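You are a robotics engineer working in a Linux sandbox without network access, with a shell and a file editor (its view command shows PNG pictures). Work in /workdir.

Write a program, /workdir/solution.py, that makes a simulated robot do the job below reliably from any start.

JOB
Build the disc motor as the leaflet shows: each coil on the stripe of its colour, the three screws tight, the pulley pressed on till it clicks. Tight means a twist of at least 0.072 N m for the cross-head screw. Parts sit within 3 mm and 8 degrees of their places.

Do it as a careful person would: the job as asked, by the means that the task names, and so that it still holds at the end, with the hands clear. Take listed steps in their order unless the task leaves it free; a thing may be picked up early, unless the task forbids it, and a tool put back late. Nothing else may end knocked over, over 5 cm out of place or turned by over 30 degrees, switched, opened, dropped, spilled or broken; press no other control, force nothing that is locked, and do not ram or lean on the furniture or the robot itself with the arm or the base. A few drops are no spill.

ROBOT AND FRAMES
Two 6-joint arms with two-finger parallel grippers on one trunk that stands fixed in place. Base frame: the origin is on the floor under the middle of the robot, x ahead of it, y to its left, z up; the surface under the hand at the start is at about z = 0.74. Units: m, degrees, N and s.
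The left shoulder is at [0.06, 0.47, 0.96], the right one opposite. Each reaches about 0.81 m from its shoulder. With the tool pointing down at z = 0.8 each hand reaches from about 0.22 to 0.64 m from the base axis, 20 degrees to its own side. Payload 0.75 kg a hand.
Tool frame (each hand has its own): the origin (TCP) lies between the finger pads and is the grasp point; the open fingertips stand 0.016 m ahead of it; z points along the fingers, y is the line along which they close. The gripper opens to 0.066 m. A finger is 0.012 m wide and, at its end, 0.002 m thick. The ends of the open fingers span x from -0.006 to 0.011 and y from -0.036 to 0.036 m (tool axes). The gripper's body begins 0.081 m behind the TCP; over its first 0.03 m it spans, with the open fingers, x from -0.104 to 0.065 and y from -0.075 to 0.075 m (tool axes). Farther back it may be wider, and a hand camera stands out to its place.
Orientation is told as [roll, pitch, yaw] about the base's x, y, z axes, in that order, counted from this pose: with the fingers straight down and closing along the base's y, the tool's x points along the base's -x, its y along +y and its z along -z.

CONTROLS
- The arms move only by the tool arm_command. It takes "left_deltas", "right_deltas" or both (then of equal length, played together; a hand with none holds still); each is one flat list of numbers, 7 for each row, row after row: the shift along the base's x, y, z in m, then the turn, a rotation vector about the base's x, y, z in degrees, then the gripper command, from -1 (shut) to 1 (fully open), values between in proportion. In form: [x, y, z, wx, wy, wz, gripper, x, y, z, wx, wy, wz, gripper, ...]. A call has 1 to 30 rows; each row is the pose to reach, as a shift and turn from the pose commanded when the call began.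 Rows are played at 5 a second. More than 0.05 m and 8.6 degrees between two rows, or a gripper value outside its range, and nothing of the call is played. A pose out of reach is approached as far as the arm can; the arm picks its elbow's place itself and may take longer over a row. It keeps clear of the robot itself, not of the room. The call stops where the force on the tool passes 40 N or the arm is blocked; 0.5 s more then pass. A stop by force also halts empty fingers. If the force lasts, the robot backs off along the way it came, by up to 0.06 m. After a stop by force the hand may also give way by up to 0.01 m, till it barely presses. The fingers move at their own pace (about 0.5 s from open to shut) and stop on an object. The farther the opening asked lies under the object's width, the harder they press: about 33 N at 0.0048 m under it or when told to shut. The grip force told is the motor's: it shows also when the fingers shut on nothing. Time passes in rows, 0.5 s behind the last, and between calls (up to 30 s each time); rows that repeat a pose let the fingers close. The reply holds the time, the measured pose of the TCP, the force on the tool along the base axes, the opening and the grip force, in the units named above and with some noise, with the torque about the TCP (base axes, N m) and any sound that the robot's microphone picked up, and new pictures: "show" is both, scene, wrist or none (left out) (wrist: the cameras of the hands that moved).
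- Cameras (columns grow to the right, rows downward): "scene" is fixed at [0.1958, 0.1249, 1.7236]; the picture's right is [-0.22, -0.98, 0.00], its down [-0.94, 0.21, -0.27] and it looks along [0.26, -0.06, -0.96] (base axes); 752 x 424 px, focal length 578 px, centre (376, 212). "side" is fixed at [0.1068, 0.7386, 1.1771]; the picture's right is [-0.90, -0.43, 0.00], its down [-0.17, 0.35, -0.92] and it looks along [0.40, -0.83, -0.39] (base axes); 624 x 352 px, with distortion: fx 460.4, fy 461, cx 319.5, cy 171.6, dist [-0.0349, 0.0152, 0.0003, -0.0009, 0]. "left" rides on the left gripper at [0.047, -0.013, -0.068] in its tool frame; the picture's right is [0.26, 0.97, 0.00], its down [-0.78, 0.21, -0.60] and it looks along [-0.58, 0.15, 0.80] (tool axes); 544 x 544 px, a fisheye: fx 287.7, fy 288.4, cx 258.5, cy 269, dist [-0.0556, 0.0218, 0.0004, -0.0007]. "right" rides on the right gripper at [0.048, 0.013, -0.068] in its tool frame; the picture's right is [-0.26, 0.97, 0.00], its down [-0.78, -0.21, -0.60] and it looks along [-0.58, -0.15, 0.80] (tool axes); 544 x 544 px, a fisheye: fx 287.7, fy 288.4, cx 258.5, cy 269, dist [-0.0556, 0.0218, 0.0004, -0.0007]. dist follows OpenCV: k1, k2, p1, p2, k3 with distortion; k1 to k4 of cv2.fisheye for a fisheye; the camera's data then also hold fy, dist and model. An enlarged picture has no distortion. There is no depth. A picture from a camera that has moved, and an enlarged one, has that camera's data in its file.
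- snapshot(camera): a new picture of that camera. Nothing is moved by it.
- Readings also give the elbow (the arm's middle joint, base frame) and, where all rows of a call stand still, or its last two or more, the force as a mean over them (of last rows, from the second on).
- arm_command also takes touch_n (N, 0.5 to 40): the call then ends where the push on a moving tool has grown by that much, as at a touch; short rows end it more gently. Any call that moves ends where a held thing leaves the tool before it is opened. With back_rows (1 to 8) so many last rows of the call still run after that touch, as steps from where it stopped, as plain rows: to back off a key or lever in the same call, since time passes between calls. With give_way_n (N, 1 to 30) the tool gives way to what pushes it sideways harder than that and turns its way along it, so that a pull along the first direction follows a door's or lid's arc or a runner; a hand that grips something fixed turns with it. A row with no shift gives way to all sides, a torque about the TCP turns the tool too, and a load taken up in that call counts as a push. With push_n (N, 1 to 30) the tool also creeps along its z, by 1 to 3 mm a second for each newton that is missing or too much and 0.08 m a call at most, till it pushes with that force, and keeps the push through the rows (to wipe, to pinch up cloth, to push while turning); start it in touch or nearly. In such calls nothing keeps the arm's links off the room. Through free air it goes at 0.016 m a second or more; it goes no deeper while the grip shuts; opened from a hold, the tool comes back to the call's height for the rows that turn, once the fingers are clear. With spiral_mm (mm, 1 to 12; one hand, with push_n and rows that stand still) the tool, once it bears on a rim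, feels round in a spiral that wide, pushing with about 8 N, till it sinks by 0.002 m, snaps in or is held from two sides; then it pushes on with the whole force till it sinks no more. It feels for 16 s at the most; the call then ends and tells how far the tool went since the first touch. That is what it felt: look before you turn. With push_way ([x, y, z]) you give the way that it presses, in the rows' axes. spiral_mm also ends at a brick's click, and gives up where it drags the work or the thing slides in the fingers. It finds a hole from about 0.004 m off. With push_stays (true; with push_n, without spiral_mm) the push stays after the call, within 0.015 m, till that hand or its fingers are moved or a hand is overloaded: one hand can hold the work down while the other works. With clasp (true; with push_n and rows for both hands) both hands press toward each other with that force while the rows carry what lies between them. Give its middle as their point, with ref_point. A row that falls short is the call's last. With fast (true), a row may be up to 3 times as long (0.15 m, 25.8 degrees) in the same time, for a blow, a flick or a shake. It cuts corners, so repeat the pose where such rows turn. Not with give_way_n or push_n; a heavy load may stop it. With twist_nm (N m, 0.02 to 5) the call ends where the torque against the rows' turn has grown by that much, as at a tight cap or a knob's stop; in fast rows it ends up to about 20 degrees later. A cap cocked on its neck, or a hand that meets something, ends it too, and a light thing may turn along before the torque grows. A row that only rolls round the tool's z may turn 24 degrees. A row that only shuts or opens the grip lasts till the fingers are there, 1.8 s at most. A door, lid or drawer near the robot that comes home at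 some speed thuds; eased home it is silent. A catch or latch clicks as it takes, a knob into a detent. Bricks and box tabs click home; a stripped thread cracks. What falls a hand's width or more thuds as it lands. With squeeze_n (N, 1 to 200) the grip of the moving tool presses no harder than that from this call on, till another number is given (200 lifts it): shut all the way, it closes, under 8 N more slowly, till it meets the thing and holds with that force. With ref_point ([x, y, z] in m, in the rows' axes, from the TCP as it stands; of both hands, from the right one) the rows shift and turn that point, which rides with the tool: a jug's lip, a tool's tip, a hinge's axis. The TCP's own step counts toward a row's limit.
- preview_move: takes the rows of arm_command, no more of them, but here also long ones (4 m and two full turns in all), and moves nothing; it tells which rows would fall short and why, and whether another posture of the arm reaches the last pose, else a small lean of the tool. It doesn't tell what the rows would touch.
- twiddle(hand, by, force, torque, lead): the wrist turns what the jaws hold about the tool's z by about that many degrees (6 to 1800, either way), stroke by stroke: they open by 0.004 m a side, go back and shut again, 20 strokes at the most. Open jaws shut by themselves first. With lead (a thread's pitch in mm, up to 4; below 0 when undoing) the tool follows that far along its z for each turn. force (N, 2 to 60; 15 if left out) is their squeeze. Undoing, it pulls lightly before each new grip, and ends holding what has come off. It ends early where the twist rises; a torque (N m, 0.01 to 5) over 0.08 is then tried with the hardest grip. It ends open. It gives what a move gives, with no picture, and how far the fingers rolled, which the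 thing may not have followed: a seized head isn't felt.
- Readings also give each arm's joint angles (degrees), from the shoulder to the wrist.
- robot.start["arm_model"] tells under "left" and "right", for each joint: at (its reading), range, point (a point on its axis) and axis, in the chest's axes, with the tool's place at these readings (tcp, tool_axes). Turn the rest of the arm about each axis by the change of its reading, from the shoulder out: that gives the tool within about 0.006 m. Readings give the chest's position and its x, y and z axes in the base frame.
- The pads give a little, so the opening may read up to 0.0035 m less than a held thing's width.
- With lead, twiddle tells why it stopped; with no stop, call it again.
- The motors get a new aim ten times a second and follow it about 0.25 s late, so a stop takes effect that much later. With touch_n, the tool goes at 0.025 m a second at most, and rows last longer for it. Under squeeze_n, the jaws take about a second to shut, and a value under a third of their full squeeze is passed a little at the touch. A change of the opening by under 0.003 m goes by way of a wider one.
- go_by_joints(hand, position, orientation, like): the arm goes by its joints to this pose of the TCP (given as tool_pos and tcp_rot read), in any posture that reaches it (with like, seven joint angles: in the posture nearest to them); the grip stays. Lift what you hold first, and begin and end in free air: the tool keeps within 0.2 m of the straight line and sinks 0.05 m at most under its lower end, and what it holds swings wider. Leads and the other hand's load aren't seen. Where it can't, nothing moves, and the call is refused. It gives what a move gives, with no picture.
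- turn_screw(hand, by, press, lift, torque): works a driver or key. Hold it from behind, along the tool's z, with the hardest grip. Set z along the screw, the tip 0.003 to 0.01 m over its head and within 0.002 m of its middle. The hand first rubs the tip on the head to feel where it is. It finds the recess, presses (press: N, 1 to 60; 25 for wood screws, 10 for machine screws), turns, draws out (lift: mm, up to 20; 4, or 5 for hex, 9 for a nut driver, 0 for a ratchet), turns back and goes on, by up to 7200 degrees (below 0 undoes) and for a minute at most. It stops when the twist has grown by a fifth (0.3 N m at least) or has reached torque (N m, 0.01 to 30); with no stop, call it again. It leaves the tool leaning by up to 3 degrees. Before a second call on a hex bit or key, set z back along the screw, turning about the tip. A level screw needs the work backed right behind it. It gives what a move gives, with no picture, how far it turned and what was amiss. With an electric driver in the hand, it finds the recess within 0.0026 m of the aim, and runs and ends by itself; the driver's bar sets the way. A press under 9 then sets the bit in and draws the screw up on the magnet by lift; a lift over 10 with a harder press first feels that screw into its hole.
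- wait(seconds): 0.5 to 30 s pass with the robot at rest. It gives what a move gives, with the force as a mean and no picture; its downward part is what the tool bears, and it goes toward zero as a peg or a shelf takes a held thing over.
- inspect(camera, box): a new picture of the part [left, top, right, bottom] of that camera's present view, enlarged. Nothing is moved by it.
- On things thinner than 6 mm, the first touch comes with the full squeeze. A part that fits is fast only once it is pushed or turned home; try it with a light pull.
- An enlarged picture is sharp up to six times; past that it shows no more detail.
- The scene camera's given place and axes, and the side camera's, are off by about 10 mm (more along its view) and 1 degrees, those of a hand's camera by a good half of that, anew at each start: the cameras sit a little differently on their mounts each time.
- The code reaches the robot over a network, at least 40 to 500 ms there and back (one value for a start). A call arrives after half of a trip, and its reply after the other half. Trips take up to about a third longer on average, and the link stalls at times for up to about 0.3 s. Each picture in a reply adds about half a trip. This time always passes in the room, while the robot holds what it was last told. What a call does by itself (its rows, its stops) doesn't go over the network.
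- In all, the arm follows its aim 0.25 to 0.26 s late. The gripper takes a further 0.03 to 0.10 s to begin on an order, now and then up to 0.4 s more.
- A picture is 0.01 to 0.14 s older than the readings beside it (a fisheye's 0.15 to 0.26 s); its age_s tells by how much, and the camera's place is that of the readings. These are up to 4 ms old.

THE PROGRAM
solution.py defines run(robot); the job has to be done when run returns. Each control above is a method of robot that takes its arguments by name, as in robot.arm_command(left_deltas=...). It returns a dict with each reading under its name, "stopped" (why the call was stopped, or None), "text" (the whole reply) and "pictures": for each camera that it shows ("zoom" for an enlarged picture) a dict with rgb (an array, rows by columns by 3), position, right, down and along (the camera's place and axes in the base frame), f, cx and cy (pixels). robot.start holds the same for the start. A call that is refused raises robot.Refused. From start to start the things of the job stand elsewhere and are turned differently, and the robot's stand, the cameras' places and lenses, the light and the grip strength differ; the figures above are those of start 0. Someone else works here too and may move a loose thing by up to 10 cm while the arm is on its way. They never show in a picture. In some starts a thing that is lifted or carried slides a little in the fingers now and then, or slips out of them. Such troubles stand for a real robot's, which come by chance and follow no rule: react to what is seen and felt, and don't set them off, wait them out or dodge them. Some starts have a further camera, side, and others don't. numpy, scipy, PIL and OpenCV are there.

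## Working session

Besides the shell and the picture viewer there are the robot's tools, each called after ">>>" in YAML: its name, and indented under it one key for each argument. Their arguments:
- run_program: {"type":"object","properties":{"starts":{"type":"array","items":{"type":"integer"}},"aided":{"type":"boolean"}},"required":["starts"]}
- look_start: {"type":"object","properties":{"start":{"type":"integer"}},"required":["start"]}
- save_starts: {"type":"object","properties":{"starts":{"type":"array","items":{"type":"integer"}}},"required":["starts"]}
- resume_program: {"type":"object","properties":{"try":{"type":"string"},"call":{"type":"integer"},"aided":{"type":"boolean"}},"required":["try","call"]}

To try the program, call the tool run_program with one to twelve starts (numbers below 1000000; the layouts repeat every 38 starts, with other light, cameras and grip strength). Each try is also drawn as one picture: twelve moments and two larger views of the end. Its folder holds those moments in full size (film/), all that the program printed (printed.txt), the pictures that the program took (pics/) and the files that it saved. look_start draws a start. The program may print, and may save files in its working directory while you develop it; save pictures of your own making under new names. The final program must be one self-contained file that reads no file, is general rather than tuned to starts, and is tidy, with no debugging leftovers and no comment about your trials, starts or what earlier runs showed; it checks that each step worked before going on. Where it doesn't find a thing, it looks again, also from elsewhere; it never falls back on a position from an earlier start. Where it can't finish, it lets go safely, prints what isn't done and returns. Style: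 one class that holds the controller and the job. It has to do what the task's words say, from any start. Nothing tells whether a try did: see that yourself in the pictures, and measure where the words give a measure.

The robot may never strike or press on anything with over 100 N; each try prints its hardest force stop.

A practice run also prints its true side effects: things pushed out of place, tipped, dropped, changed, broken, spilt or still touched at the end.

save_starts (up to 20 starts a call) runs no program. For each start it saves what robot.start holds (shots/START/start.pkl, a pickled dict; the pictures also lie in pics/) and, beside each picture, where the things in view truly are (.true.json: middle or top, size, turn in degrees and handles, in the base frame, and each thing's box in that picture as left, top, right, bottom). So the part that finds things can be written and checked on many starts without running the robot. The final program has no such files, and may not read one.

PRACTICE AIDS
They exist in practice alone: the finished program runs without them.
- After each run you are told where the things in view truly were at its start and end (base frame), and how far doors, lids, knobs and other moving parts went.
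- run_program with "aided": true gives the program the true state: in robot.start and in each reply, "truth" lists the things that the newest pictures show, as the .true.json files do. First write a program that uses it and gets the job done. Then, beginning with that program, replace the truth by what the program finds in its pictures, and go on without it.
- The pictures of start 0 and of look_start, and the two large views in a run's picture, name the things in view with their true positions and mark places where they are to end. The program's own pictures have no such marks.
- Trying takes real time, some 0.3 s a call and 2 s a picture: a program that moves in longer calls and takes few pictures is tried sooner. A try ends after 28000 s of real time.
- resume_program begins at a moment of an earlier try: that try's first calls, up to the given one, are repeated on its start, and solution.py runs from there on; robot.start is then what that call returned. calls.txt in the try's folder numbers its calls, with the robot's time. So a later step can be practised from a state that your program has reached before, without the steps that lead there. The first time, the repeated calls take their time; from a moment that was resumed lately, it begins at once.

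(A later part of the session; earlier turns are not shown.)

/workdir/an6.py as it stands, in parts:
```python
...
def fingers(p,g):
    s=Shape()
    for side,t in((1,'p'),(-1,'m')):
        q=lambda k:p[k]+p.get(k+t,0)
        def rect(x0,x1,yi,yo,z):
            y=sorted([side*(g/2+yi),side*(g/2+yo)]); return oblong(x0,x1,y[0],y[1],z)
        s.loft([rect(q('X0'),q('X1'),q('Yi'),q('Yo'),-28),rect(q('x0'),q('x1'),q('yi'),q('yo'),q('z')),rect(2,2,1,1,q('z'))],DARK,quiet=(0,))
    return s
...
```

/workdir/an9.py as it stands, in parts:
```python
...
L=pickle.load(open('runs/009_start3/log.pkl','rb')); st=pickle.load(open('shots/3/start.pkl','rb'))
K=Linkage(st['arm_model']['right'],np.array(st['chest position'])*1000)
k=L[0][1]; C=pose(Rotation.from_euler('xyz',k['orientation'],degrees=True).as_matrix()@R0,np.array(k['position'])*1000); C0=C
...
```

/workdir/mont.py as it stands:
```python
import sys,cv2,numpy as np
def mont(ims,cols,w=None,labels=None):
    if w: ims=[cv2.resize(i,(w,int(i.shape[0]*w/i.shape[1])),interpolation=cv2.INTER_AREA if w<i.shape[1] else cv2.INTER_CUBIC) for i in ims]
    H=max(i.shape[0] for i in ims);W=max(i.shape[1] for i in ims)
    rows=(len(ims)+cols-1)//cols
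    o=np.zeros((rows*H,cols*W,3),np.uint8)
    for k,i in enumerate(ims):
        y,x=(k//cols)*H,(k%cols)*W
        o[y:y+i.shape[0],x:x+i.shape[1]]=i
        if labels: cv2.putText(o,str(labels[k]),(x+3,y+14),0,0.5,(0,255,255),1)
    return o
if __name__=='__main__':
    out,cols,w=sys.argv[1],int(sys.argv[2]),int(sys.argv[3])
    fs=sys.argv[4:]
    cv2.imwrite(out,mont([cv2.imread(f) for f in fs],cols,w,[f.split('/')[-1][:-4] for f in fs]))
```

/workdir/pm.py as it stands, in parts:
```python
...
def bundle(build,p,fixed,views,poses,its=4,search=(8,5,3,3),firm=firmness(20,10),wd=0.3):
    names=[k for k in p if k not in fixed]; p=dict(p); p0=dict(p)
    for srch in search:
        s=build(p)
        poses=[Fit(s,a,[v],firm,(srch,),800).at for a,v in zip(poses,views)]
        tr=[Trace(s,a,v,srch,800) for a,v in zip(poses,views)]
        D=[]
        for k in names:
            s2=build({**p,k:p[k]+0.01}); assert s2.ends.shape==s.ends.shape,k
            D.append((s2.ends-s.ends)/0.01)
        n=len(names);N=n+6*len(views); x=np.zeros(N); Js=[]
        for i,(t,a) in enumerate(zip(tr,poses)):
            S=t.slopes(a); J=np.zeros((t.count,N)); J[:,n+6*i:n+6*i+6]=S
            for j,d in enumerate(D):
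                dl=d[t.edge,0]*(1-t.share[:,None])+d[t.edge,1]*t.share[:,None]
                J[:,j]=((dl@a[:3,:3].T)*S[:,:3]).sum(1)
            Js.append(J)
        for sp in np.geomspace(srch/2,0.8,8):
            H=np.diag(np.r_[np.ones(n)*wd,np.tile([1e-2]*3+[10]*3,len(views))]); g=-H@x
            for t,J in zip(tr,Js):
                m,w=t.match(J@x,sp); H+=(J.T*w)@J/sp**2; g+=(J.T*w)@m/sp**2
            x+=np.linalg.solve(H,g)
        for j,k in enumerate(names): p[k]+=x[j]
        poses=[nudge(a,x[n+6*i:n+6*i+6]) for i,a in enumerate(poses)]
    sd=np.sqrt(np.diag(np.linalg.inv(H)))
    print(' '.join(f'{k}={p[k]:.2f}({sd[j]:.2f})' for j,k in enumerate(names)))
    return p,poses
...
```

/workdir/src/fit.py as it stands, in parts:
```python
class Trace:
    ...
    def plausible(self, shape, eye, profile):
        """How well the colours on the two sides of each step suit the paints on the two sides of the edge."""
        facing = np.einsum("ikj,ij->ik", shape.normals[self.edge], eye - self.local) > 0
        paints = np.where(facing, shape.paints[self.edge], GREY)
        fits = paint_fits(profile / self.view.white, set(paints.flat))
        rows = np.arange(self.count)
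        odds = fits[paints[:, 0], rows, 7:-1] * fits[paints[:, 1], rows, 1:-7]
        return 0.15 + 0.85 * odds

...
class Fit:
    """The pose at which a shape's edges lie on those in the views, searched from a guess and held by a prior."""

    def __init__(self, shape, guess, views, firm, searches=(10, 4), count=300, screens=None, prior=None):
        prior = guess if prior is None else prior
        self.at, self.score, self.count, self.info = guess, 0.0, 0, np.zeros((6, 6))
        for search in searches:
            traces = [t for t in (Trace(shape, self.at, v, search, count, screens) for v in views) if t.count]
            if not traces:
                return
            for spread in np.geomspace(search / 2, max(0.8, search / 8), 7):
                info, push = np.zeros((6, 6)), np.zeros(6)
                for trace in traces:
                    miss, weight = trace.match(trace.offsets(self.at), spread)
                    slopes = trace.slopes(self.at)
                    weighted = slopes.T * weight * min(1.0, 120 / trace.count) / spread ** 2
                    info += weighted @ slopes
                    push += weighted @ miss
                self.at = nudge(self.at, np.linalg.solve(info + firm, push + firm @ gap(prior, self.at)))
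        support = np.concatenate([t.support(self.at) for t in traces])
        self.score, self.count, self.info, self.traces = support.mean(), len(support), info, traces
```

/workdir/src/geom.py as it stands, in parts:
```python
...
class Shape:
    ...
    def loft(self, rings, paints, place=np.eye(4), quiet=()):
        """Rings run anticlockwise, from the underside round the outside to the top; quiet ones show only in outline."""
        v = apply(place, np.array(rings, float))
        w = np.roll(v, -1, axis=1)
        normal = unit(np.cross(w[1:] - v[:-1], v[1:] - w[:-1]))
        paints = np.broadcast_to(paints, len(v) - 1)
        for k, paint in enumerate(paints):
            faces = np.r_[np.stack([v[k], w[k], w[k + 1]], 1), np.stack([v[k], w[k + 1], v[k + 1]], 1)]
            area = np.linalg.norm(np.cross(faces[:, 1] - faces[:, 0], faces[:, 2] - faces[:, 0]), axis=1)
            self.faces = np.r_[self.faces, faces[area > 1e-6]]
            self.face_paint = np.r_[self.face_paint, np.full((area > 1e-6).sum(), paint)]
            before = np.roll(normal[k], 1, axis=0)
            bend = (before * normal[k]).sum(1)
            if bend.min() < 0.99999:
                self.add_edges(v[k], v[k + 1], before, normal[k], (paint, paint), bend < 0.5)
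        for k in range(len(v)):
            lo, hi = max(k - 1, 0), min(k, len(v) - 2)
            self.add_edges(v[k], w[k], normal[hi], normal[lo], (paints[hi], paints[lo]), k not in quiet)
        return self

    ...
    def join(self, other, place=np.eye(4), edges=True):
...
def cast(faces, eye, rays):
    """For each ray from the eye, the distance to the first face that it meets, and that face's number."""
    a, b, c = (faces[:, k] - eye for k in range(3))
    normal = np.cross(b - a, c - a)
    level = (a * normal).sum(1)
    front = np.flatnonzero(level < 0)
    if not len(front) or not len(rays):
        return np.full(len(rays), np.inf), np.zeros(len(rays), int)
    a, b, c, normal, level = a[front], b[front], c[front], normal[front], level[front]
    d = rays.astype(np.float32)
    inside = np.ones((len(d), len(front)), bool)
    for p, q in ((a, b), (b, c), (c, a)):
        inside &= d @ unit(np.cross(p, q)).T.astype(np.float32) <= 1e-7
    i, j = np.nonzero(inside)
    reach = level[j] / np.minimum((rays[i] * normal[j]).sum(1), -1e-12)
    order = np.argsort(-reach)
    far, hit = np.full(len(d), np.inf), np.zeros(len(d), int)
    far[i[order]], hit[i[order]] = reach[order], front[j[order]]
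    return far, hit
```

View /workdir/v/a.png

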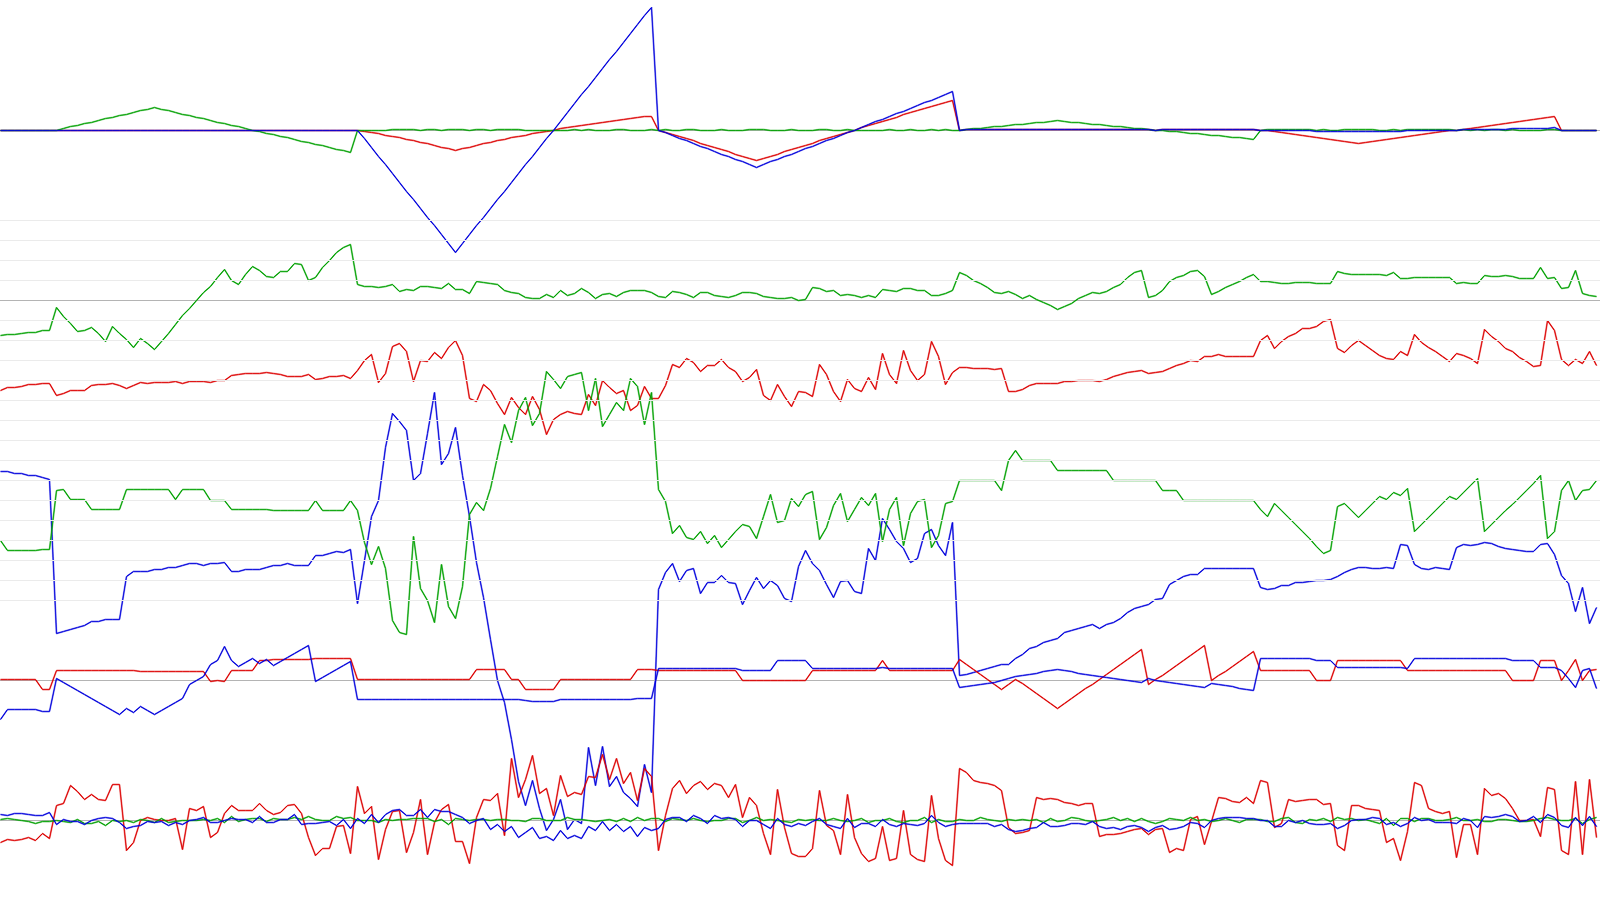

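```bash
cd /workdir && mkdir -p old && cp -r src old/src && mv an*.py e[1-5].py t[1-4].py pm.py devlib.py old/ && rm src/*.py && cat > src/a_geom.py <<'E'
"""Builds the disc motor of the leaflet with two soft-jointed arms and the cameras on their hands.

Lengths are in mm, angles in degrees (those of joints in radians); poses are 4 x 4 matrices.
"""
import math
from itertools import product
from types import SimpleNamespace as Record

import cv2
import numpy as np
from scipy.optimize import least_squares
from scipy.spatial import ConvexHull
from scipy.spatial.transform import Rotation

# ---------------------------------------------------------------------------------------------------- geometry

X, Y, UP = np.eye(3)


def unit(v):
    v = np.asarray(v, float)
    return v / np.maximum(np.linalg.norm(v, axis=-1, keepdims=True), 1e-12)


def span(a, b):
    """The level distance between two points."""
    return math.hypot(a[0] - b[0], a[1] - b[1])


def turn(axis, degrees):
    return cv2.Rodrigues(unit(axis) * math.radians(degrees))[0]


def pose(rot=None, at=(0, 0, 0)):
    out = np.eye(4)
    if rot is not None:
        out[:3, :3] = rot
    out[:3, 3] = at
    return out


def spun(degrees, at=(0, 0, 0)):
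    return pose(turn(UP, degrees), at)


def inv(t):
    return pose(t[:3, :3].T, -t[:3, :3].T @ t[:3, 3])


def apply(t, points):
    return np.asarray(points, float) @ t[:3, :3].T + t[:3, 3]


def shifted(t, by):
    return pose(t[:3, :3], t[:3, 3] + by)


def nudge(t, d):
    """The pose shifted by d[:3] and turned about its own origin by the rotation vector d[3:] (radians)."""
    return pose(cv2.Rodrigues(np.array(d[3:], float))[0] @ t[:3, :3], t[:3, 3] + d[:3])


def offset(a, b):
    """The six numbers d for which nudge(b, d) is a."""
    return np.r_[a[:3, 3] - b[:3, 3], Rotation.from_matrix(a[:3, :3] @ b[:3, :3].T).as_rotvec()]


def angle(a, b):
    return math.degrees(math.acos(np.clip(unit(a) @ unit(b), -1, 1)))


def swing(a, b):
    """The least rotation that takes direction a to direction b."""
    axis = np.cross(unit(a), unit(b))
    return turn(axis if np.linalg.norm(axis) > 1e-9 else np.cross(a, (0.3, 0.8, 0.5)), angle(a, b))


def heading(v):
    return math.degrees(math.atan2(v[1], v[0]))


def polar(radius, degrees, z=0.0):
    return np.array([radius * math.cos(math.radians(degrees)), radius * math.sin(math.radians(degrees)), z])


def wrap(degrees, period=360.0):
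    return (degrees + period / 2) % period - period / 2


def ramp(x, lo, hi):
    return np.clip((x - lo) / (hi - lo), 0, 1)


def firmness(shift, degrees, axes=np.eye(3)):
    """Information matrix of a pose that is known to these spreads (one number, or one for each of the axes)."""
    both = np.kron(np.eye(2), axes)
    return both @ np.diag(np.r_[np.ones(3) / np.square(shift), np.ones(3) / np.square(np.radians(degrees))]) @ both.T


E
cat > src/b_view.py <<'E'
# ---------------------------------------------------------------------------------------------------- pictures

ANY, RED, YELLOW, BLUE, ORANGE, BRASS, DARK, WIRE, PLAIN, GREEN = range(10)


def make_view(picture, white):
    """A picture with its lens, the told place of its camera and the believed one. White is the board's colour."""
    u, _, vt = np.linalg.svd(np.c_[picture["right"], picture["down"], picture["along"]])
    told = pose(u @ vt, np.array(picture["position"]) * 1000)
    rgb = np.array(picture["rgb"], np.float32)
    return Record(rgb=cv2.GaussianBlur(rgb, (0, 0), 0.8), told=told, at=told, white=white, screens=np.zeros((0, 3, 3)),
                  focal=np.array([picture["f"], picture.get("fy", picture["f"])], float),
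                  centre=np.array([picture["cx"], picture["cy"]], float) - 0.5, size=np.array(rgb.shape[1::-1]),
                  fisheye=picture.get("model") == "fisheye", dist=np.r_[picture.get("dist", []), np.zeros(4)][:4])


def bend(view, r):
    k, square = view.dist, r * r
    return r * (1 + square * (k[0] + square * (k[1] + square * (k[2] + square * k[3])))) if view.fisheye else r


def project(view, points):
    c = (np.asarray(points, float) - view.at[:3, 3]) @ view.at[:3, :3]
    side = np.maximum(np.hypot(c[..., 0], c[..., 1]), 1e-9)
    r = np.arctan2(side, c[..., 2]) if view.fisheye else side / np.maximum(c[..., 2], 1e-3)
    return c[..., :2] * (bend(view, np.minimum(r, 1.8)) / side)[..., None] * view.focal + view.centre


def rays(view, pixels):
    q = (np.asarray(pixels, float) - view.centre) / view.focal
    r = seen = np.maximum(np.linalg.norm(q, axis=-1), 1e-9)
    for _ in range(5):
        r = r * seen / bend(view, r)
    theta = r if view.fisheye else np.arctan(r)
    return np.concatenate([q * (np.sin(theta) / seen)[..., None], np.cos(theta)[..., None]], -1) @ view.at[:3, :3].T


def on_level(view, pixels, z):
    d = rays(view, pixels)
    return view.at[:3, 3] + d * ((z - view.at[2, 3]) / np.minimum(d[..., 2], -1e-3))[..., None]


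def in_frame(view, pixels, margin=4):
    inside = np.all((pixels >= margin) & (pixels <= view.size - 1 - margin), axis=-1)
    if view.fisheye:
        inside &= np.linalg.norm(pixels - view.centre, axis=-1) < view.focal[0] - margin
    return inside


def sample(image, pixels):
    """The image's values at a two-dimensional array of pixels."""
    return cv2.remap(image, np.asarray(pixels, np.float32), None, cv2.INTER_LINEAR, borderMode=cv2.BORDER_REPLICATE)


def suits(rgb, paint):
    """How well colours (1 is the board's grey) suit a paint, from 0 to 1."""
    r, g, b = rgb[..., 0], rgb[..., 1], rgb[..., 2]
    top = np.maximum(np.maximum(r, g), b) + 0.05
    if paint == RED:
        return ramp((r - g) / top, 0.2, 0.42) * ramp((g - b) / top, 0.22, 0.1)
    if paint == YELLOW:
        return ramp((g - b) / top, 0.15, 0.4) * ramp(g / (r + 0.02), 0.62, 0.72) * ramp(r / (g + 0.02), 0.8, 0.95)
    if paint == BLUE:
        return ramp((b - g) / top, 0.12, 0.3) * ramp((b - r) / top, 0.2, 0.4)
    if paint == ORANGE:
        return ramp((r - g) / top, 0.22, 0.36) * ramp((g - b) / top, 0.12, 0.22)
    if paint == BRASS:
        return ramp((g - b) / top, 0.15, 0.35)
    if paint == DARK:
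        return ramp(top, 0.95, 0.65) * ramp((g - r) / top, 0.45, 0.25)
    if paint == WIRE:
        return ramp((g - b) / top, 0.05, 0.2)
    if paint == PLAIN:
        return ramp((top - np.minimum(np.minimum(r, g), b)) / top, 0.42, 0.25)
    if paint == GREEN:
        return ramp((g - r) / top, 0.3, 0.5) * ramp((b - r) / top, 0.2, 0.4) * ramp((b - g) / top, 0.25, 0.1)
    return np.ones_like(r)


# ---------------------------------------------------------------------------------------------------- shapes


def ring(radius, z, n=32, at=(0, 0), half=(99, 99)):
    """Points on a level circle, cut off by a rectangle of the given half sizes."""
    a = np.arange(n) * 2 * np.pi / n
    way = np.c_[np.cos(a), np.sin(a)]
    reach = np.minimum(radius, (np.array(half) / np.maximum(abs(way), 1e-9)).min(1))
    return np.c_[at[:2] + reach[:, None] * way, np.full(n, float(z))]


def oblong(x0, x1, y0, y1, z):
    return np.array([[x0, y0, z], [x1, y0, z], [x1, y1, z], [x0, y1, z]], float)


def surface(faces=(), paint=ANY):
    """A shape: painted triangles, and edges with the normals and paints of the faces on their two sides."""
    faces = np.reshape(faces, (-1, 3, 3))
    faces = faces[np.linalg.norm(np.cross(faces[:, 1] - faces[:, 0], faces[:, 2] - faces[:, 0]), axis=1) > 1e-6]
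    return Record(faces=faces, paint=np.full(len(faces), paint), ends=np.zeros((0, 2, 3)), normals=np.zeros((0, 2, 3)),
                  sides=np.zeros((0, 2), int), sharp=np.zeros(0, bool))


def edges(a, b, normals, sides, sharp):
    keep, out = np.linalg.norm(a - b, axis=1) > 1e-6, surface()
    out.ends, out.normals = np.stack([a, b], 1)[keep], np.stack(normals, 1)[keep]
    out.sides, out.sharp = np.tile(sides, (keep.sum(), 1)), np.broadcast_to(sharp, keep.shape)[keep]
    return out


def joined(*shapes):
    return Record(**{key: np.concatenate([getattr(s, key) for s in shapes]) for key in vars(shapes[0])})


def placed(shape, t):
    return Record(**{**vars(shape), "faces": apply(t, shape.faces), "ends": apply(t, shape.ends),
                     "normals": shape.normals @ t[:3, :3].T})


def loft(rings, paints, quiet=()):
    """Rings run anticlockwise, from the underside round the outside to the top; quiet ones show only in outline."""
    v = np.array(rings, float)
    w = np.roll(v, -1, axis=1)
    normal = unit(np.cross(w[1:] - v[:-1], v[1:] - w[:-1]))
    paints, pieces = np.broadcast_to(paints, len(v) - 1), []
    for k, paint in enumerate(paints):
        pieces.append(surface([np.stack([v[k], w[k], w[k + 1]], 1), np.stack([v[k], w[k + 1], v[k + 1]], 1)], paint))
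        before = np.roll(normal[k], 1, axis=0)
        crease = (before * normal[k]).sum(1)
        if crease.min() < 0.99999:
            pieces.append(edges(v[k], v[k + 1], (before, normal[k]), (paint, paint), crease < 0.5))
    for k in range(len(v)):
        lo, hi = max(k - 1, 0), min(k, len(v) - 2)
        pieces.append(edges(v[k], w[k], (normal[hi], normal[lo]), (paints[hi], paints[lo]), k not in quiet))
    return joined(*pieces)


def lathe(profile, paints, n=32, at=(0, 0), quiet=(0,)):
    return loft([ring(r, z, n, at) for r, z in profile], paints, quiet)


def block(x0, x1, y0, y1, z0, z1, paint=ANY):
    x, y = (x0 + x1) / 2, (y0 + y1) / 2
    return loft([oblong(x, x, y, y, z0), oblong(x0, x1, y0, y1, z0), oblong(x0, x1, y0, y1, z1), oblong(x, x, y, y, z1)],
                paint)


def mark(v, paint, around):
    """A flat four-cornered mark on a surface that faces up."""
    up = np.tile(UP, (4, 1))
    return joined(surface([v[[0, 1, 2]], v[[0, 2, 3]]], paint), edges(v, np.roll(v, -1, 0), (up, up), (paint, around), True))


def outline(shape, eye, step):
    """Points about a step apart on the edges that an eye may see, as edge numbers and shares of their length."""
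    sight = unit(eye - shape.ends.mean(1))
    facing = np.einsum("ikj,ij->ik", shape.normals, sight)
    used = np.flatnonzero((facing[:, 0] * facing[:, 1] < 0) | (shape.sharp & (facing.min(1) > 0.08)))
    length = np.linalg.norm(np.cross(shape.ends[used, 1] - shape.ends[used, 0], sight[used]), axis=1)
    run = np.r_[0, np.cumsum(length)]
    marks = np.arange(step / 2, run[-1], step)
    k = np.searchsorted(run, marks) - 1
    return used[k], (marks - run[k]) / length[k]


def cast(faces, eye, ways):
    """For each ray from the eye, the distance to the first face that it meets, and that face's number."""
    a, b, c = (faces[:, k] - eye for k in range(3))
    normal = np.cross(b - a, c - a)
    level = (a * normal).sum(1)
    front = np.flatnonzero(level < 0)
    a, b, c, normal, level = a[front], b[front], c[front], normal[front], level[front]
    inside = np.ones((len(ways), len(front)), bool)
    for p, q in ((a, b), (b, c), (c, a)):
        inside &= ways.astype(np.float32) @ unit(np.cross(p, q)).T.astype(np.float32) <= 1e-7
    i, j = np.nonzero(inside)
    reach = level[j] / np.minimum((ways[i] * normal[j]).sum(1), -1e-12)
    order = np.argsort(-reach)
    far, hit = np.full(len(ways), np.inf), np.zeros(len(ways), int)
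    far[i[order]], hit[i[order]] = reach[order], front[j[order]]
    return far, hit


def unhidden(faces, eye, points):
    far = np.linalg.norm(points - eye, axis=1)
    return cast(faces, eye, (points - eye) / far[:, None])[0] > far - 0.6


# ---------------------------------------------------------------------------------------------------- fitting


def trace(shape, at, view, search, count):
    """Points on the edges of a shape as a view should show them, each with the steps in colour found across it."""
    eye = apply(inv(at), view.at[:3, 3])
    edge, share = outline(shape, eye, 0.5)
    along = shape.ends[edge, 1] - shape.ends[edge, 0]
    local = shape.ends[edge, 0] + share[:, None] * along
    pixels = project(view, apply(at, local))
    keep = np.flatnonzero(in_frame(view, pixels))
    keep = keep[np.linspace(0, len(keep) - 1, min(len(keep), int(1.6 * count))).astype(int)]
    keep = keep[unhidden(np.r_[shape.faces, apply(inv(at), view.screens)], eye, local[keep])]
    if len(keep) < 8:
        return None
    edge, local, pixels = edge[keep], local[keep], pixels[keep]
    along = unit(project(view, apply(at, local + 0.05 * unit(along[keep]))) - pixels)
    across = np.c_[along[:, 1], -along[:, 0]]
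    steps = np.arange(-search - 4, search + 5)
    grid = pixels[:, None] + steps[None, :, None] * across[:, None]
    profile = sum(sample(view.rgb, grid + k * along[:, None]) for k in (-1.5, 0, 1.5)) / 3
    slope = (profile[:, 2:] - profile[:, :-2]) / np.sqrt((profile[:, 1:-1].mean(2, keepdims=True) + 25) / 125)
    grey = slope.mean(2)
    step = np.sqrt(grey ** 2 + 2 * ((slope - grey[..., None]) ** 2).mean(2))
    left, mid, right = step[:, 2:-4], step[:, 3:-3], step[:, 4:-2]
    peak = (mid >= left) & (mid > right)
    found = steps[4:-4] + np.where(peak, 0.5 * (left - right) / np.minimum(left - 2 * mid + right, -1e-6), 0)
    strength = np.where(peak, mid ** 2 / (mid ** 2 + 64), 0)
    sides = np.where(np.einsum("ikj,ij->ik", shape.normals[edge], eye - local) > 0, shape.sides[edge], ANY)
    odds = np.ones_like(strength)
    for k, part in enumerate((profile[:, 7:-1], profile[:, 1:-7])):
        for paint in set(sides[:, k]) - {ANY}:
            odds[sides[:, k] == paint] *= suits(part[sides[:, k] == paint] / view.white, paint)
    return Record(view=view, edge=edge, share=share[keep], local=local, pixels=pixels, across=across, found=found,
                  strength=strength * (0.15 + 0.85 * odds))


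def pulls(traced, at, spread):
    """How strongly each step in colour draws its point when the shape is at this pose, and how far off it is."""
    moved = ((project(traced.view, apply(at, traced.local)) - traced.pixels) * traced.across).sum(1)
    miss = traced.found - moved[:, None]
    return traced.strength * np.exp(-0.5 * (miss / spread) ** 2), miss


def slopes(traced, at):
    points = apply(at, traced.local)
    moved = project(traced.view, points + 0.01 * np.r_[np.zeros((1, 3)), np.eye(3)][:, None])
    d = ((moved[1:] - moved[0]) * traced.across).sum(2).T * 100
    return np.c_[d, np.cross(points - at[:3, 3], d)]


def fit(shape, guess, views, firm, searches=(10, 4), count=200, prior=None):
    """The pose at which a shape's edges lie on those in the views, searched from a guess and held by a prior."""
    at, prior = guess, guess if prior is None else prior
    for search in searches:
        traces = [t for t in (trace(shape, at, view, search, count) for view in views) if t]
        if not traces:
            return Record(at=guess, score=0.0, count=0, info=np.zeros((6, 6)))
        rates = [slopes(t, at) for t in traces]
        for spread in np.geomspace(search / 2, max(0.8, search / 8), 6):
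            info, push = np.zeros((6, 6)), np.zeros(6)
            for traced, rate in zip(traces, rates):
                pull, miss = pulls(traced, at, spread)
                total = pull.sum(1)
                weighted = rate.T / (total + 0.15) * min(1.0, 120 / len(total)) / spread ** 2
                info += weighted * total @ rate
                push += weighted @ (pull * miss).sum(1)
            at = nudge(at, np.linalg.solve(info + firm, push + firm @ offset(prior, at)))
    support = np.concatenate([pulls(t, at, max(1.0, search / 8))[0].max(1) for t in traces])
    return Record(at=at, score=support.mean(), count=len(support), info=info)


def best_fit(shape, guesses, views, firm, searches, count=200):
    """Fits many guesses roughly, and fewer and fewer of them more finely."""
    tries = [Record(prior=guess, at=guess) for guess in guesses]
    for search in searches:
        rough = count if search == searches[-1] else count // 2
        for one in tries:
            vars(one).update(vars(fit(shape, one.at, views, firm, (search,), rough, one.prior)))
        tries = sorted(tries, key=lambda one: -one.score)[:max(2, len(tries) // 2)]
    return tries[0]


E
cat > src/c_arm.py <<'E'
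# ---------------------------------------------------------------------------------------------------- arms

JOINT_AXES = np.eye(3)[[2, 1, 1, 0, 1, 0]]  # azimuth, shoulder, elbow, forearm roll, wrist pitch, wrist roll
FLANGE = np.array([[0.0, 0, 1], [0, 1, 0], [-1, 0, 0]])
FINGERS_DOWN = np.diag([-1.0, 1, -1])
PLAY = np.radians([0.14, 0.85, 0.35, 0.1, 0.1, 0.15])  # how far friction keeps each joint behind its aim
SAG = np.radians([0, -1.2, -0.4, 0, 0, 0])
# Spreads of what the readings don't tell: the zero of each joint, the arm's foot and the camera's mount.
DOUBT = np.r_[np.radians([0.3, 0.6, 0.6, 2, 2, 2]), [10] * 3, np.radians([1.5] * 3), [7] * 3, np.radians([0.7] * 3)]
TIP = np.array([3.0, 0, 16])  # the middle of the fingertips in the tool's frame
OPEN = 66.0


def make_arm(hand, start):
    model = start["arm_model"][hand]
    shoulder, elbow, wrist = (np.array(model["point"][k]) * 1000 for k in (1, 3, 5))
    links = np.linalg.norm([elbow - shoulder, wrist - elbow, np.array(model["tcp"]) * 1000 - wrist], axis=1)
    read = read_pose(start, hand)
    return Record(hand=hand, shoulder=shoulder + np.array(start["chest position"]) * 1000, links=links,
                  errors=np.zeros(len(DOUBT)), sightings=[], camera=inv(read) @ make_view(start["pictures"][hand], 1).told,
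                  white=np.full(3, 110.0), read=read, aim=read, way=np.zeros(6), sag=SAG.copy(), opening=OPEN,
                  gap=OPEN, held=None, hold=None)


def read_pose(reply, hand):
    rot = Rotation.from_euler("xyz", reply[hand + "_tcp_rot"], degrees=True).as_matrix()
    return pose(rot @ FINGERS_DOWN, np.array(reply[hand + "_tool_pos"]) * 1000)


def frames(arm, q):
    """The tool's pose as it would be read, and a point and the direction of each joint's axis."""
    rot, at, points, axes = np.eye(3), arm.shoulder, [], []
    for turned, axis, link in zip(q, JOINT_AXES, (0, arm.links[0], arm.links[1], 0, 0, arm.links[2])):
        points.append(at)
        axes.append(rot @ axis)
        rot = rot @ cv2.Rodrigues(axis * turned)[0]
        at = at + rot[:, 0] * link
    return pose(rot @ FLANGE, at), np.array(points), np.array(axes)


def joints(arm, tool):
    a, b, c = arm.links
    w = tool[:3, 3] - c * tool[:3, 2] - arm.shoulder
    d = min(np.linalg.norm(w), a + b - 1e-3)
    azimuth = math.atan2(w[1], w[0])
    lift = -math.atan2(w[2], math.hypot(w[0], w[1])) - math.acos(max(-1, min(1, (a * a + d * d - b * b) / (2 * a * d))))
    elbow = math.acos(max(-1, min(1, (d * d - a * a - b * b) / (2 * a * b))))
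    ca, sa, ce, se = math.cos(azimuth), math.sin(azimuth), math.cos(lift + elbow), math.sin(lift + elbow)
    m = np.array([[ca * ce, sa * ce, -se], [-sa, ca, 0], [ca * se, sa * se, ce]]) @ tool[:3, :3] @ FLANGE.T
    return np.array([azimuth, lift, elbow, math.atan2(m[1, 0], -m[2, 0]), math.acos(max(-1, min(1, m[0, 0]))),
                     math.atan2(m[0, 1], m[0, 2])])


def footing(arm, errors):
    return nudge(pose(None, arm.shoulder), errors[6:12]) @ pose(None, -arm.shoulder)


def true_tool(arm, q, errors=None):
    """Where the tool is when the joints read q."""
    errors = arm.errors if errors is None else errors
    return footing(arm, errors) @ frames(arm, q + errors[:6])[0]


def true_camera(arm, errors=None):
    """The camera's pose in the tool's frame."""
    return nudge(arm.camera, (arm.errors if errors is None else errors)[12:])


def joints_for(arm, tool):
    """What the joints read when the tool truly is at this pose."""
    return joints(arm, inv(footing(arm, arm.errors)) @ tool) - arm.errors[:6]


def tool_of(arm):
    return true_tool(arm, joints(arm, arm.read))


def freedom(q):
    """By how many degrees the joints are inside the range in which the arm moves well."""
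    _, lift, elbow, roll, pitch, spin = np.degrees(q)
    return min(-lift - 10, lift + 150, elbow - 14, 150 - elbow, 100 - abs(roll), pitch - 14, 120 - pitch, 170 - abs(spin))


def tool_axes(azimuth, tilt, spin=0.0):
    """A tool that points down, leans its fingers by tilt towards the azimuth and is spun about its own axis."""
    return turn(UP, azimuth) @ turn(Y, -tilt) @ FINGERS_DOWN @ turn(UP, spin)


def calibrate(arm):
    """Finds the errors that best explain all sightings of the base and of the hand's own fingers."""
    def misses(scaled):
        errors = scaled * DOUBT
        camera = true_camera(arm, errors)
        return np.concatenate([scaled] + [
            s.weight @ offset((np.eye(4) if s.q is None else true_tool(arm, s.q, errors)) @ camera @ s.seen, s.truth)
            for s in arm.sightings])
    arm.errors = least_squares(misses, arm.errors / DOUBT, loss="soft_l1", f_scale=2.5, max_nfev=8).x * DOUBT


def sighting(view, found, truth, slack, q=None):
    """A fitted pose as the camera saw it, weighted by the fit's own spread and a slack on top of it."""
    spread = np.linalg.inv(found.info + np.eye(6) * 1e-6) * 4 + np.linalg.inv(slack)
    return Record(q=q, seen=inv(view.at) @ found.at, truth=truth, weight=np.linalg.cholesky(np.linalg.inv(spread)).T)


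E
cat > src/d_kit.py <<'E'
# ---------------------------------------------------------------------------------------------------- the kit

TABLE, BOARD = 740.0, 749.0
POSTS, CORES = (0, 120, 240), (30, 90, 150, 210, 270, 330)


def finger_shape(gap, whole=False):
    """Both fingers in the tool's frame: their straight ends, or all that they may hide."""
    rings = [(-17.5, 17.3, 4.5, 21.7, -28), (-1.5, 8.5, 0.05, 1.8, 16.1), (3, 3, 1, 1, 16.1)]
    if whole:
        rings = [(-38, 30, 7, 33, -84), (-27, 33, 5, 32, -50)] + [(-20, 20, 3.5, 23.5, -28), (-2.3, 9.3, -0.4, 2.4, 16.7),
                                                                  (3, 3, 1, 1, 16.7)]
    return joined(*(loft([oblong(x0, x1, *sorted([side * (gap / 2 + y0), side * (gap / 2 + y1)]), z)
                          for x0, x1, y0, y1, z in rings], DARK, (0,)) for side in (-1, 1)))


def base_shape(stripes=(ANY,) * 6):
    pieces = [lathe([(75, 0), (74.7, 12), (16.2, 12), (15.2, 11), (15.2, 7), (6.9, 7), (6.9, 0)], PLAIN, 64, quiet=(0, 6))]
    for way in POSTS:
        pieces.append(lathe([(7, 12), (7, 60), (4.75, 60), (4.75, 62.4), (4.15, 63), (2.7, 63), (2.7, 50)], PLAIN, 20,
                            polar(64, way), (2, 3, 6)))
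    for way, paint in zip(CORES, stripes):
        core = loft([oblong(38 - h, 38 + h, -h, h, z) for h, z in ((3.7, 12), (3.7, 28), (2.5, 30.3), (0, 30.3))], ANY)
        pieces.append(placed(joined(core, mark(oblong(27, 72, -8, 8, 12.15), paint, PLAIN)), spun(way)))
    return joined(*pieces)


def coil_shape(paint):
    def flange(z):
        return ring(13.94, z, 24, half=(13, 11.9))
    rings = [ring(9, 9.2, 24, half=(4, 4)), ring(9, -9.2, 24, half=(4, 4)), flange(-9.2), flange(-8), ring(10.2, -8, 24),
             ring(10.2, 8, 24), flange(8), flange(9.2), ring(9, 9.2, 24, half=(4, 4))]
    return joined(loft(rings, [paint] * 4 + [WIRE] + [paint] * 3, (0,)), mark(oblong(-11.75, 11.75, -5.2, 5.2, 9.5), ANY, paint))


def bearing_shape():
    half = [(4.96, 4), (5.44, 4.5), (7.85, 4.5), (12.4, 4.5), (14.4, 4.5), (15, 3.9)]
    paints = [ANY, ANY, DARK, ANY, ANY]
    return lathe(half[:1] + [(r, -z) for r, z in half] + half[::-1], [ANY] + paints + [ANY] + paints[::-1])


def sleeve_shape():
    half = [(5.12, 5.9), (5.75, 6.55), (8.6, 6.55), (9, 6.15)]
    return lathe(half[:1] + [(r, -z) for r, z in half] + half[::-1], BRASS, 24)


def pulley_shape():
    half = [(4, 8), (16, 8), (16, 5), (13.2, 1.2)]
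    return lathe(half[:1] + [(r, -z) for r, z in half] + half[::-1], ORANGE)


def screw_shape():
    return lathe([(0, -10), (2.06, -10), (2.56, -9.5), (2.56, 5.73), (4.62, 5.73), (4.62, 9.04), (3.8, 10), (0, 10)], ANY, 20,
                 quiet=(0, 2, 3, 7))


E
cat > lib.py <<'E'
import os
os.environ.setdefault('OMP_NUM_THREADS','1'); os.environ.setdefault('OPENBLAS_NUM_THREADS','1')
import glob,json,pickle,sys,time
for _f in sorted(glob.glob('/workdir/src/[a-y]_*.py')): exec(compile(open(_f).read(),_f,'exec'))
np.set_printoptions(precision=2,suppress=True,linewidth=170)
def load(path,white=(100,105,108)):
    path=path[:-4] if path.endswith('.png') else path
    c=json.load(open(path+'.json')); c['rgb']=cv2.imread(path+'.png')[...,::-1]
    v=make_view(c,np.array(white,float)); v.raw=c['rgb']; return v
def draw(v,shape,at,img=None,sc=1,gamma=1):
    if img is None: img=cv2.resize(((getattr(v,'raw',v.rgb)[...,::-1]/255.)**gamma*255).astype('u1'),None,fx=sc,fy=sc,interpolation=cv2.INTER_CUBIC)
    t=trace(shape,at,v,3,1500)
    if t:
      for p,s in zip(t.pixels,pulls(t,at,1.)[0].max(1)):
        cv2.circle(img,tuple((((p+.5)*sc-.5)*16).astype(int)),10,(0,255,0) if s>0.3 else (255,0,255),-1,cv2.LINE_AA,4)
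    return img
def crop(v,shape,at,size=300,half=None,gamma=.7,centre=None):
    p=project(v,apply(at,shape.ends[:,0])); c=(p.max(0)+p.min(0))/2 if centre is None else project(v,centre); h=half or max(20,(p.max(0)-p.min(0)).max()*.7)
    sc=size/2/h; M=np.array([[sc,0,size/2-c[0]*sc],[0,sc,size/2-c[1]*sc]])
    img=cv2.warpAffine(((getattr(v,'raw',v.rgb)[...,::-1]/255.)**gamma*255).astype('u1'),M,(size,size),flags=cv2.INTER_CUBIC)
    t=trace(shape,at,v,3,500)
    if t:
      for q,s in zip(t.pixels,pulls(t,at,1.)[0].max(1)):
        cv2.circle(img,tuple(((M@np.r_[q,1])*16).astype(int)),9,(0,255,0) if s>0.3 else (255,0,255),-1,cv2.LINE_AA,4)
    return img
def tile(ims,cols,path='/workdir/v/a.png',labels=None):
    ims=[i.copy() for i in ims]
    for i,l in zip(ims,labels or []): cv2.putText(i,str(l),(3,14),0,.45,(0,255,255),1,cv2.LINE_AA)
    ims+=[np.zeros_like(ims[0])]*(-len(ims)%cols)
    cv2.imwrite(path,np.vstack([np.hstack(ims[i:i+cols]) for i in range(0,len(ims),cols)]))
DEG=np.array([1,1,1,57.296,57.296,57.296])
def bundle(build,p,fixed,groups,searches=(8,5,3,3),firm=firmness(20,10),wd=0.3):
    """groups: list of [views, pose]; fits the dimensions p"""
    names=[k for k in p if k not in fixed]; p=dict(p); n=len(names); poses=[g[1] for g in groups]
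    for srch in searches:
        s=build(p); poses=[fit(s,a,g[0],firm,(srch,),600,g[1]).at for a,g in zip(poses,groups)]
        D=[(build({**p,k:p[k]+0.01}).ends-s.ends)/0.01 for k in names]
        N=n+6*len(groups); x=np.zeros(N); T=[]
        for i,(g,a) in enumerate(zip(groups,poses)):
            for v in g[0]:
                t=trace(s,a,v,srch,600)
                if not t: continue
                S=slopes(t,a); J=np.zeros((len(S),N)); J[:,n+6*i:n+6*i+6]=S
                for j,d in enumerate(D): J[:,j]=(((d[t.edge,0]*(1-t.share[:,None])+d[t.edge,1]*t.share[:,None])@a[:3,:3].T)*S[:,:3]).sum(1)
                T.append((t,J))
        for sp in np.geomspace(srch/2,0.8,8):
            H=np.zeros((N,N)); H[:n,:n]=np.eye(n)*wd; H[n:,n:]=np.kron(np.eye(len(groups)),firm); g=-H@x
            for t,J in T:
                m=t.found-(J@x)[:,None]; pu=t.strength*np.exp(-.5*(m/sp)**2); to=pu.sum(1); W=J.T/(to+.15)/sp**2
                H+=W*to@J; g+=W@(pu*m).sum(1)
            x+=np.linalg.solve(H,g)
        for j,k in enumerate(names): p[k]+=x[j]
        poses=[nudge(a,x[n+6*i:n+6*i+6]) for i,a in enumerate(poses)]
    sd=np.sqrt(np.diag(np.linalg.inv(H)))
    print(' '.join(f'{k}={p[k]:.2f}({sd[j]:.2f})' for j,k in enumerate(names)))
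    return p,poses
E
python3 mont.py v/a.png 6 260 $(ls runs/005_start0/pics/*.png | sed -n '5,34p')
```

```text
(no output)
```

View /workdir/v/a.png

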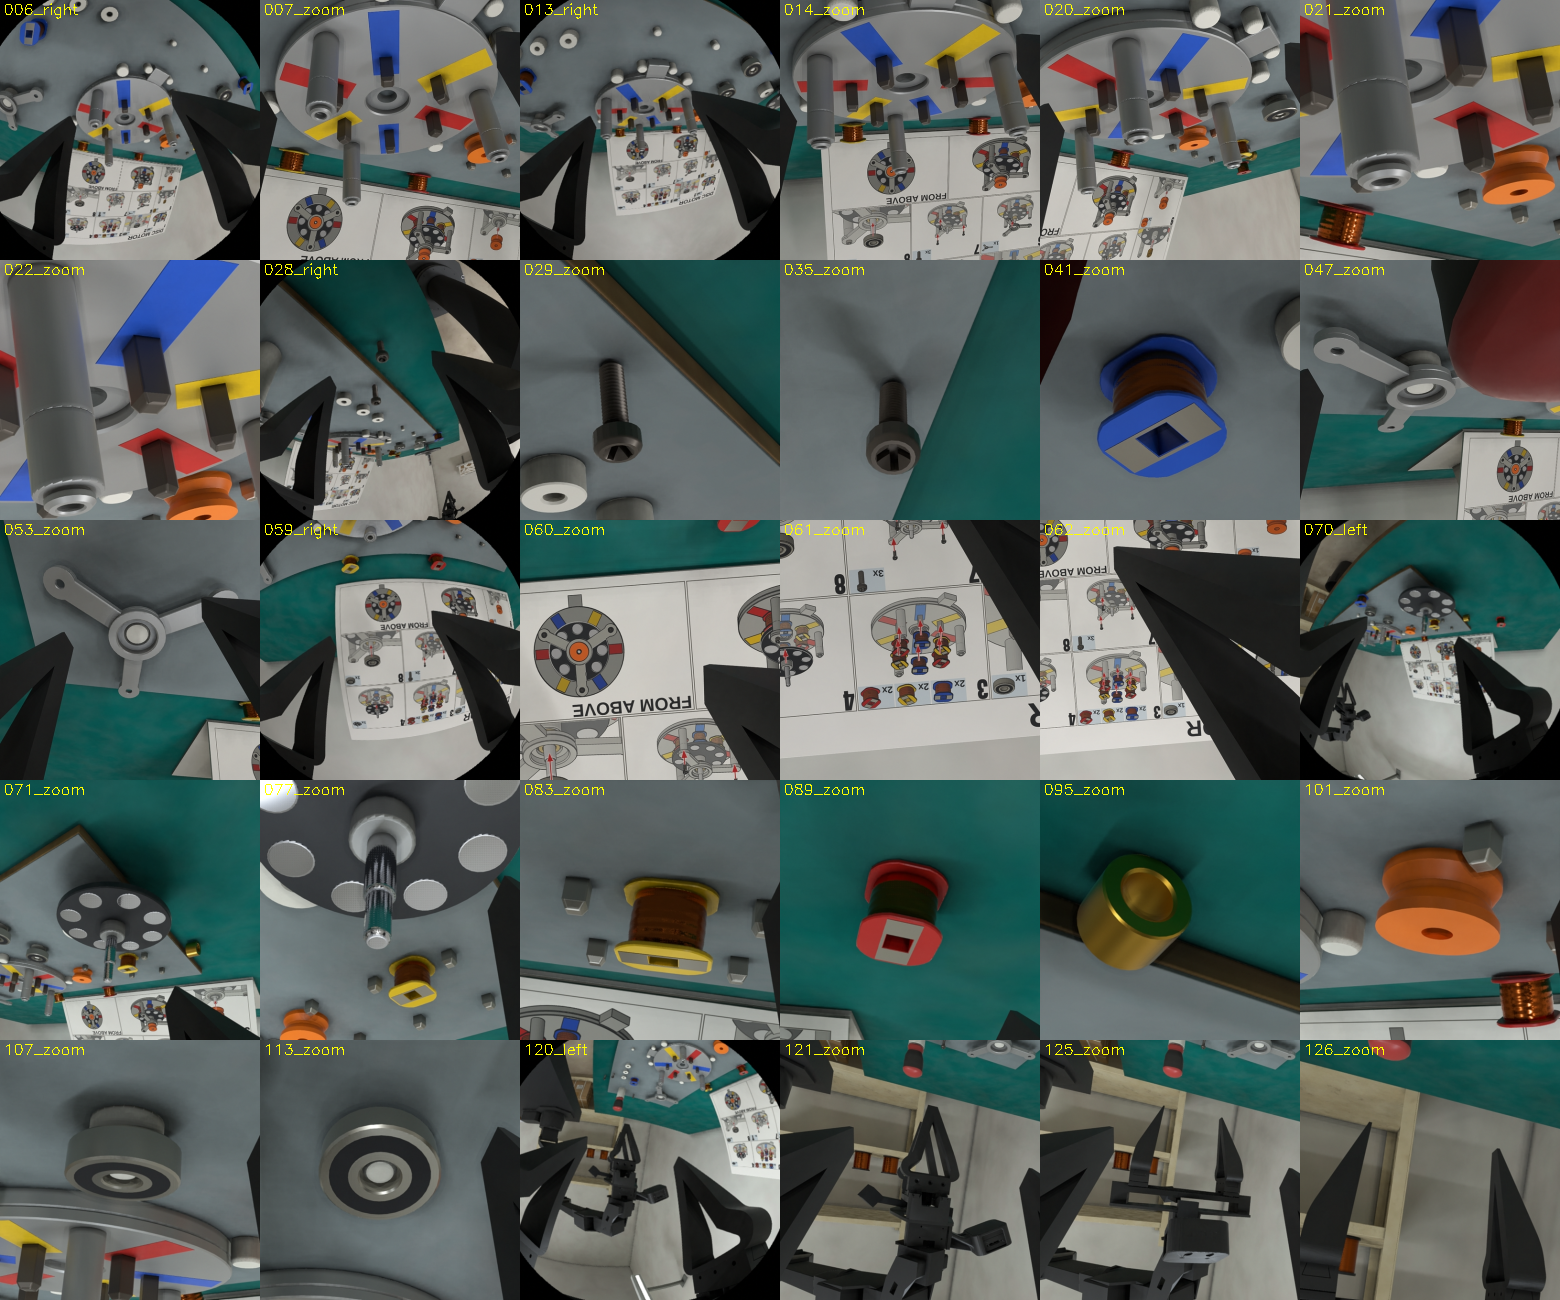

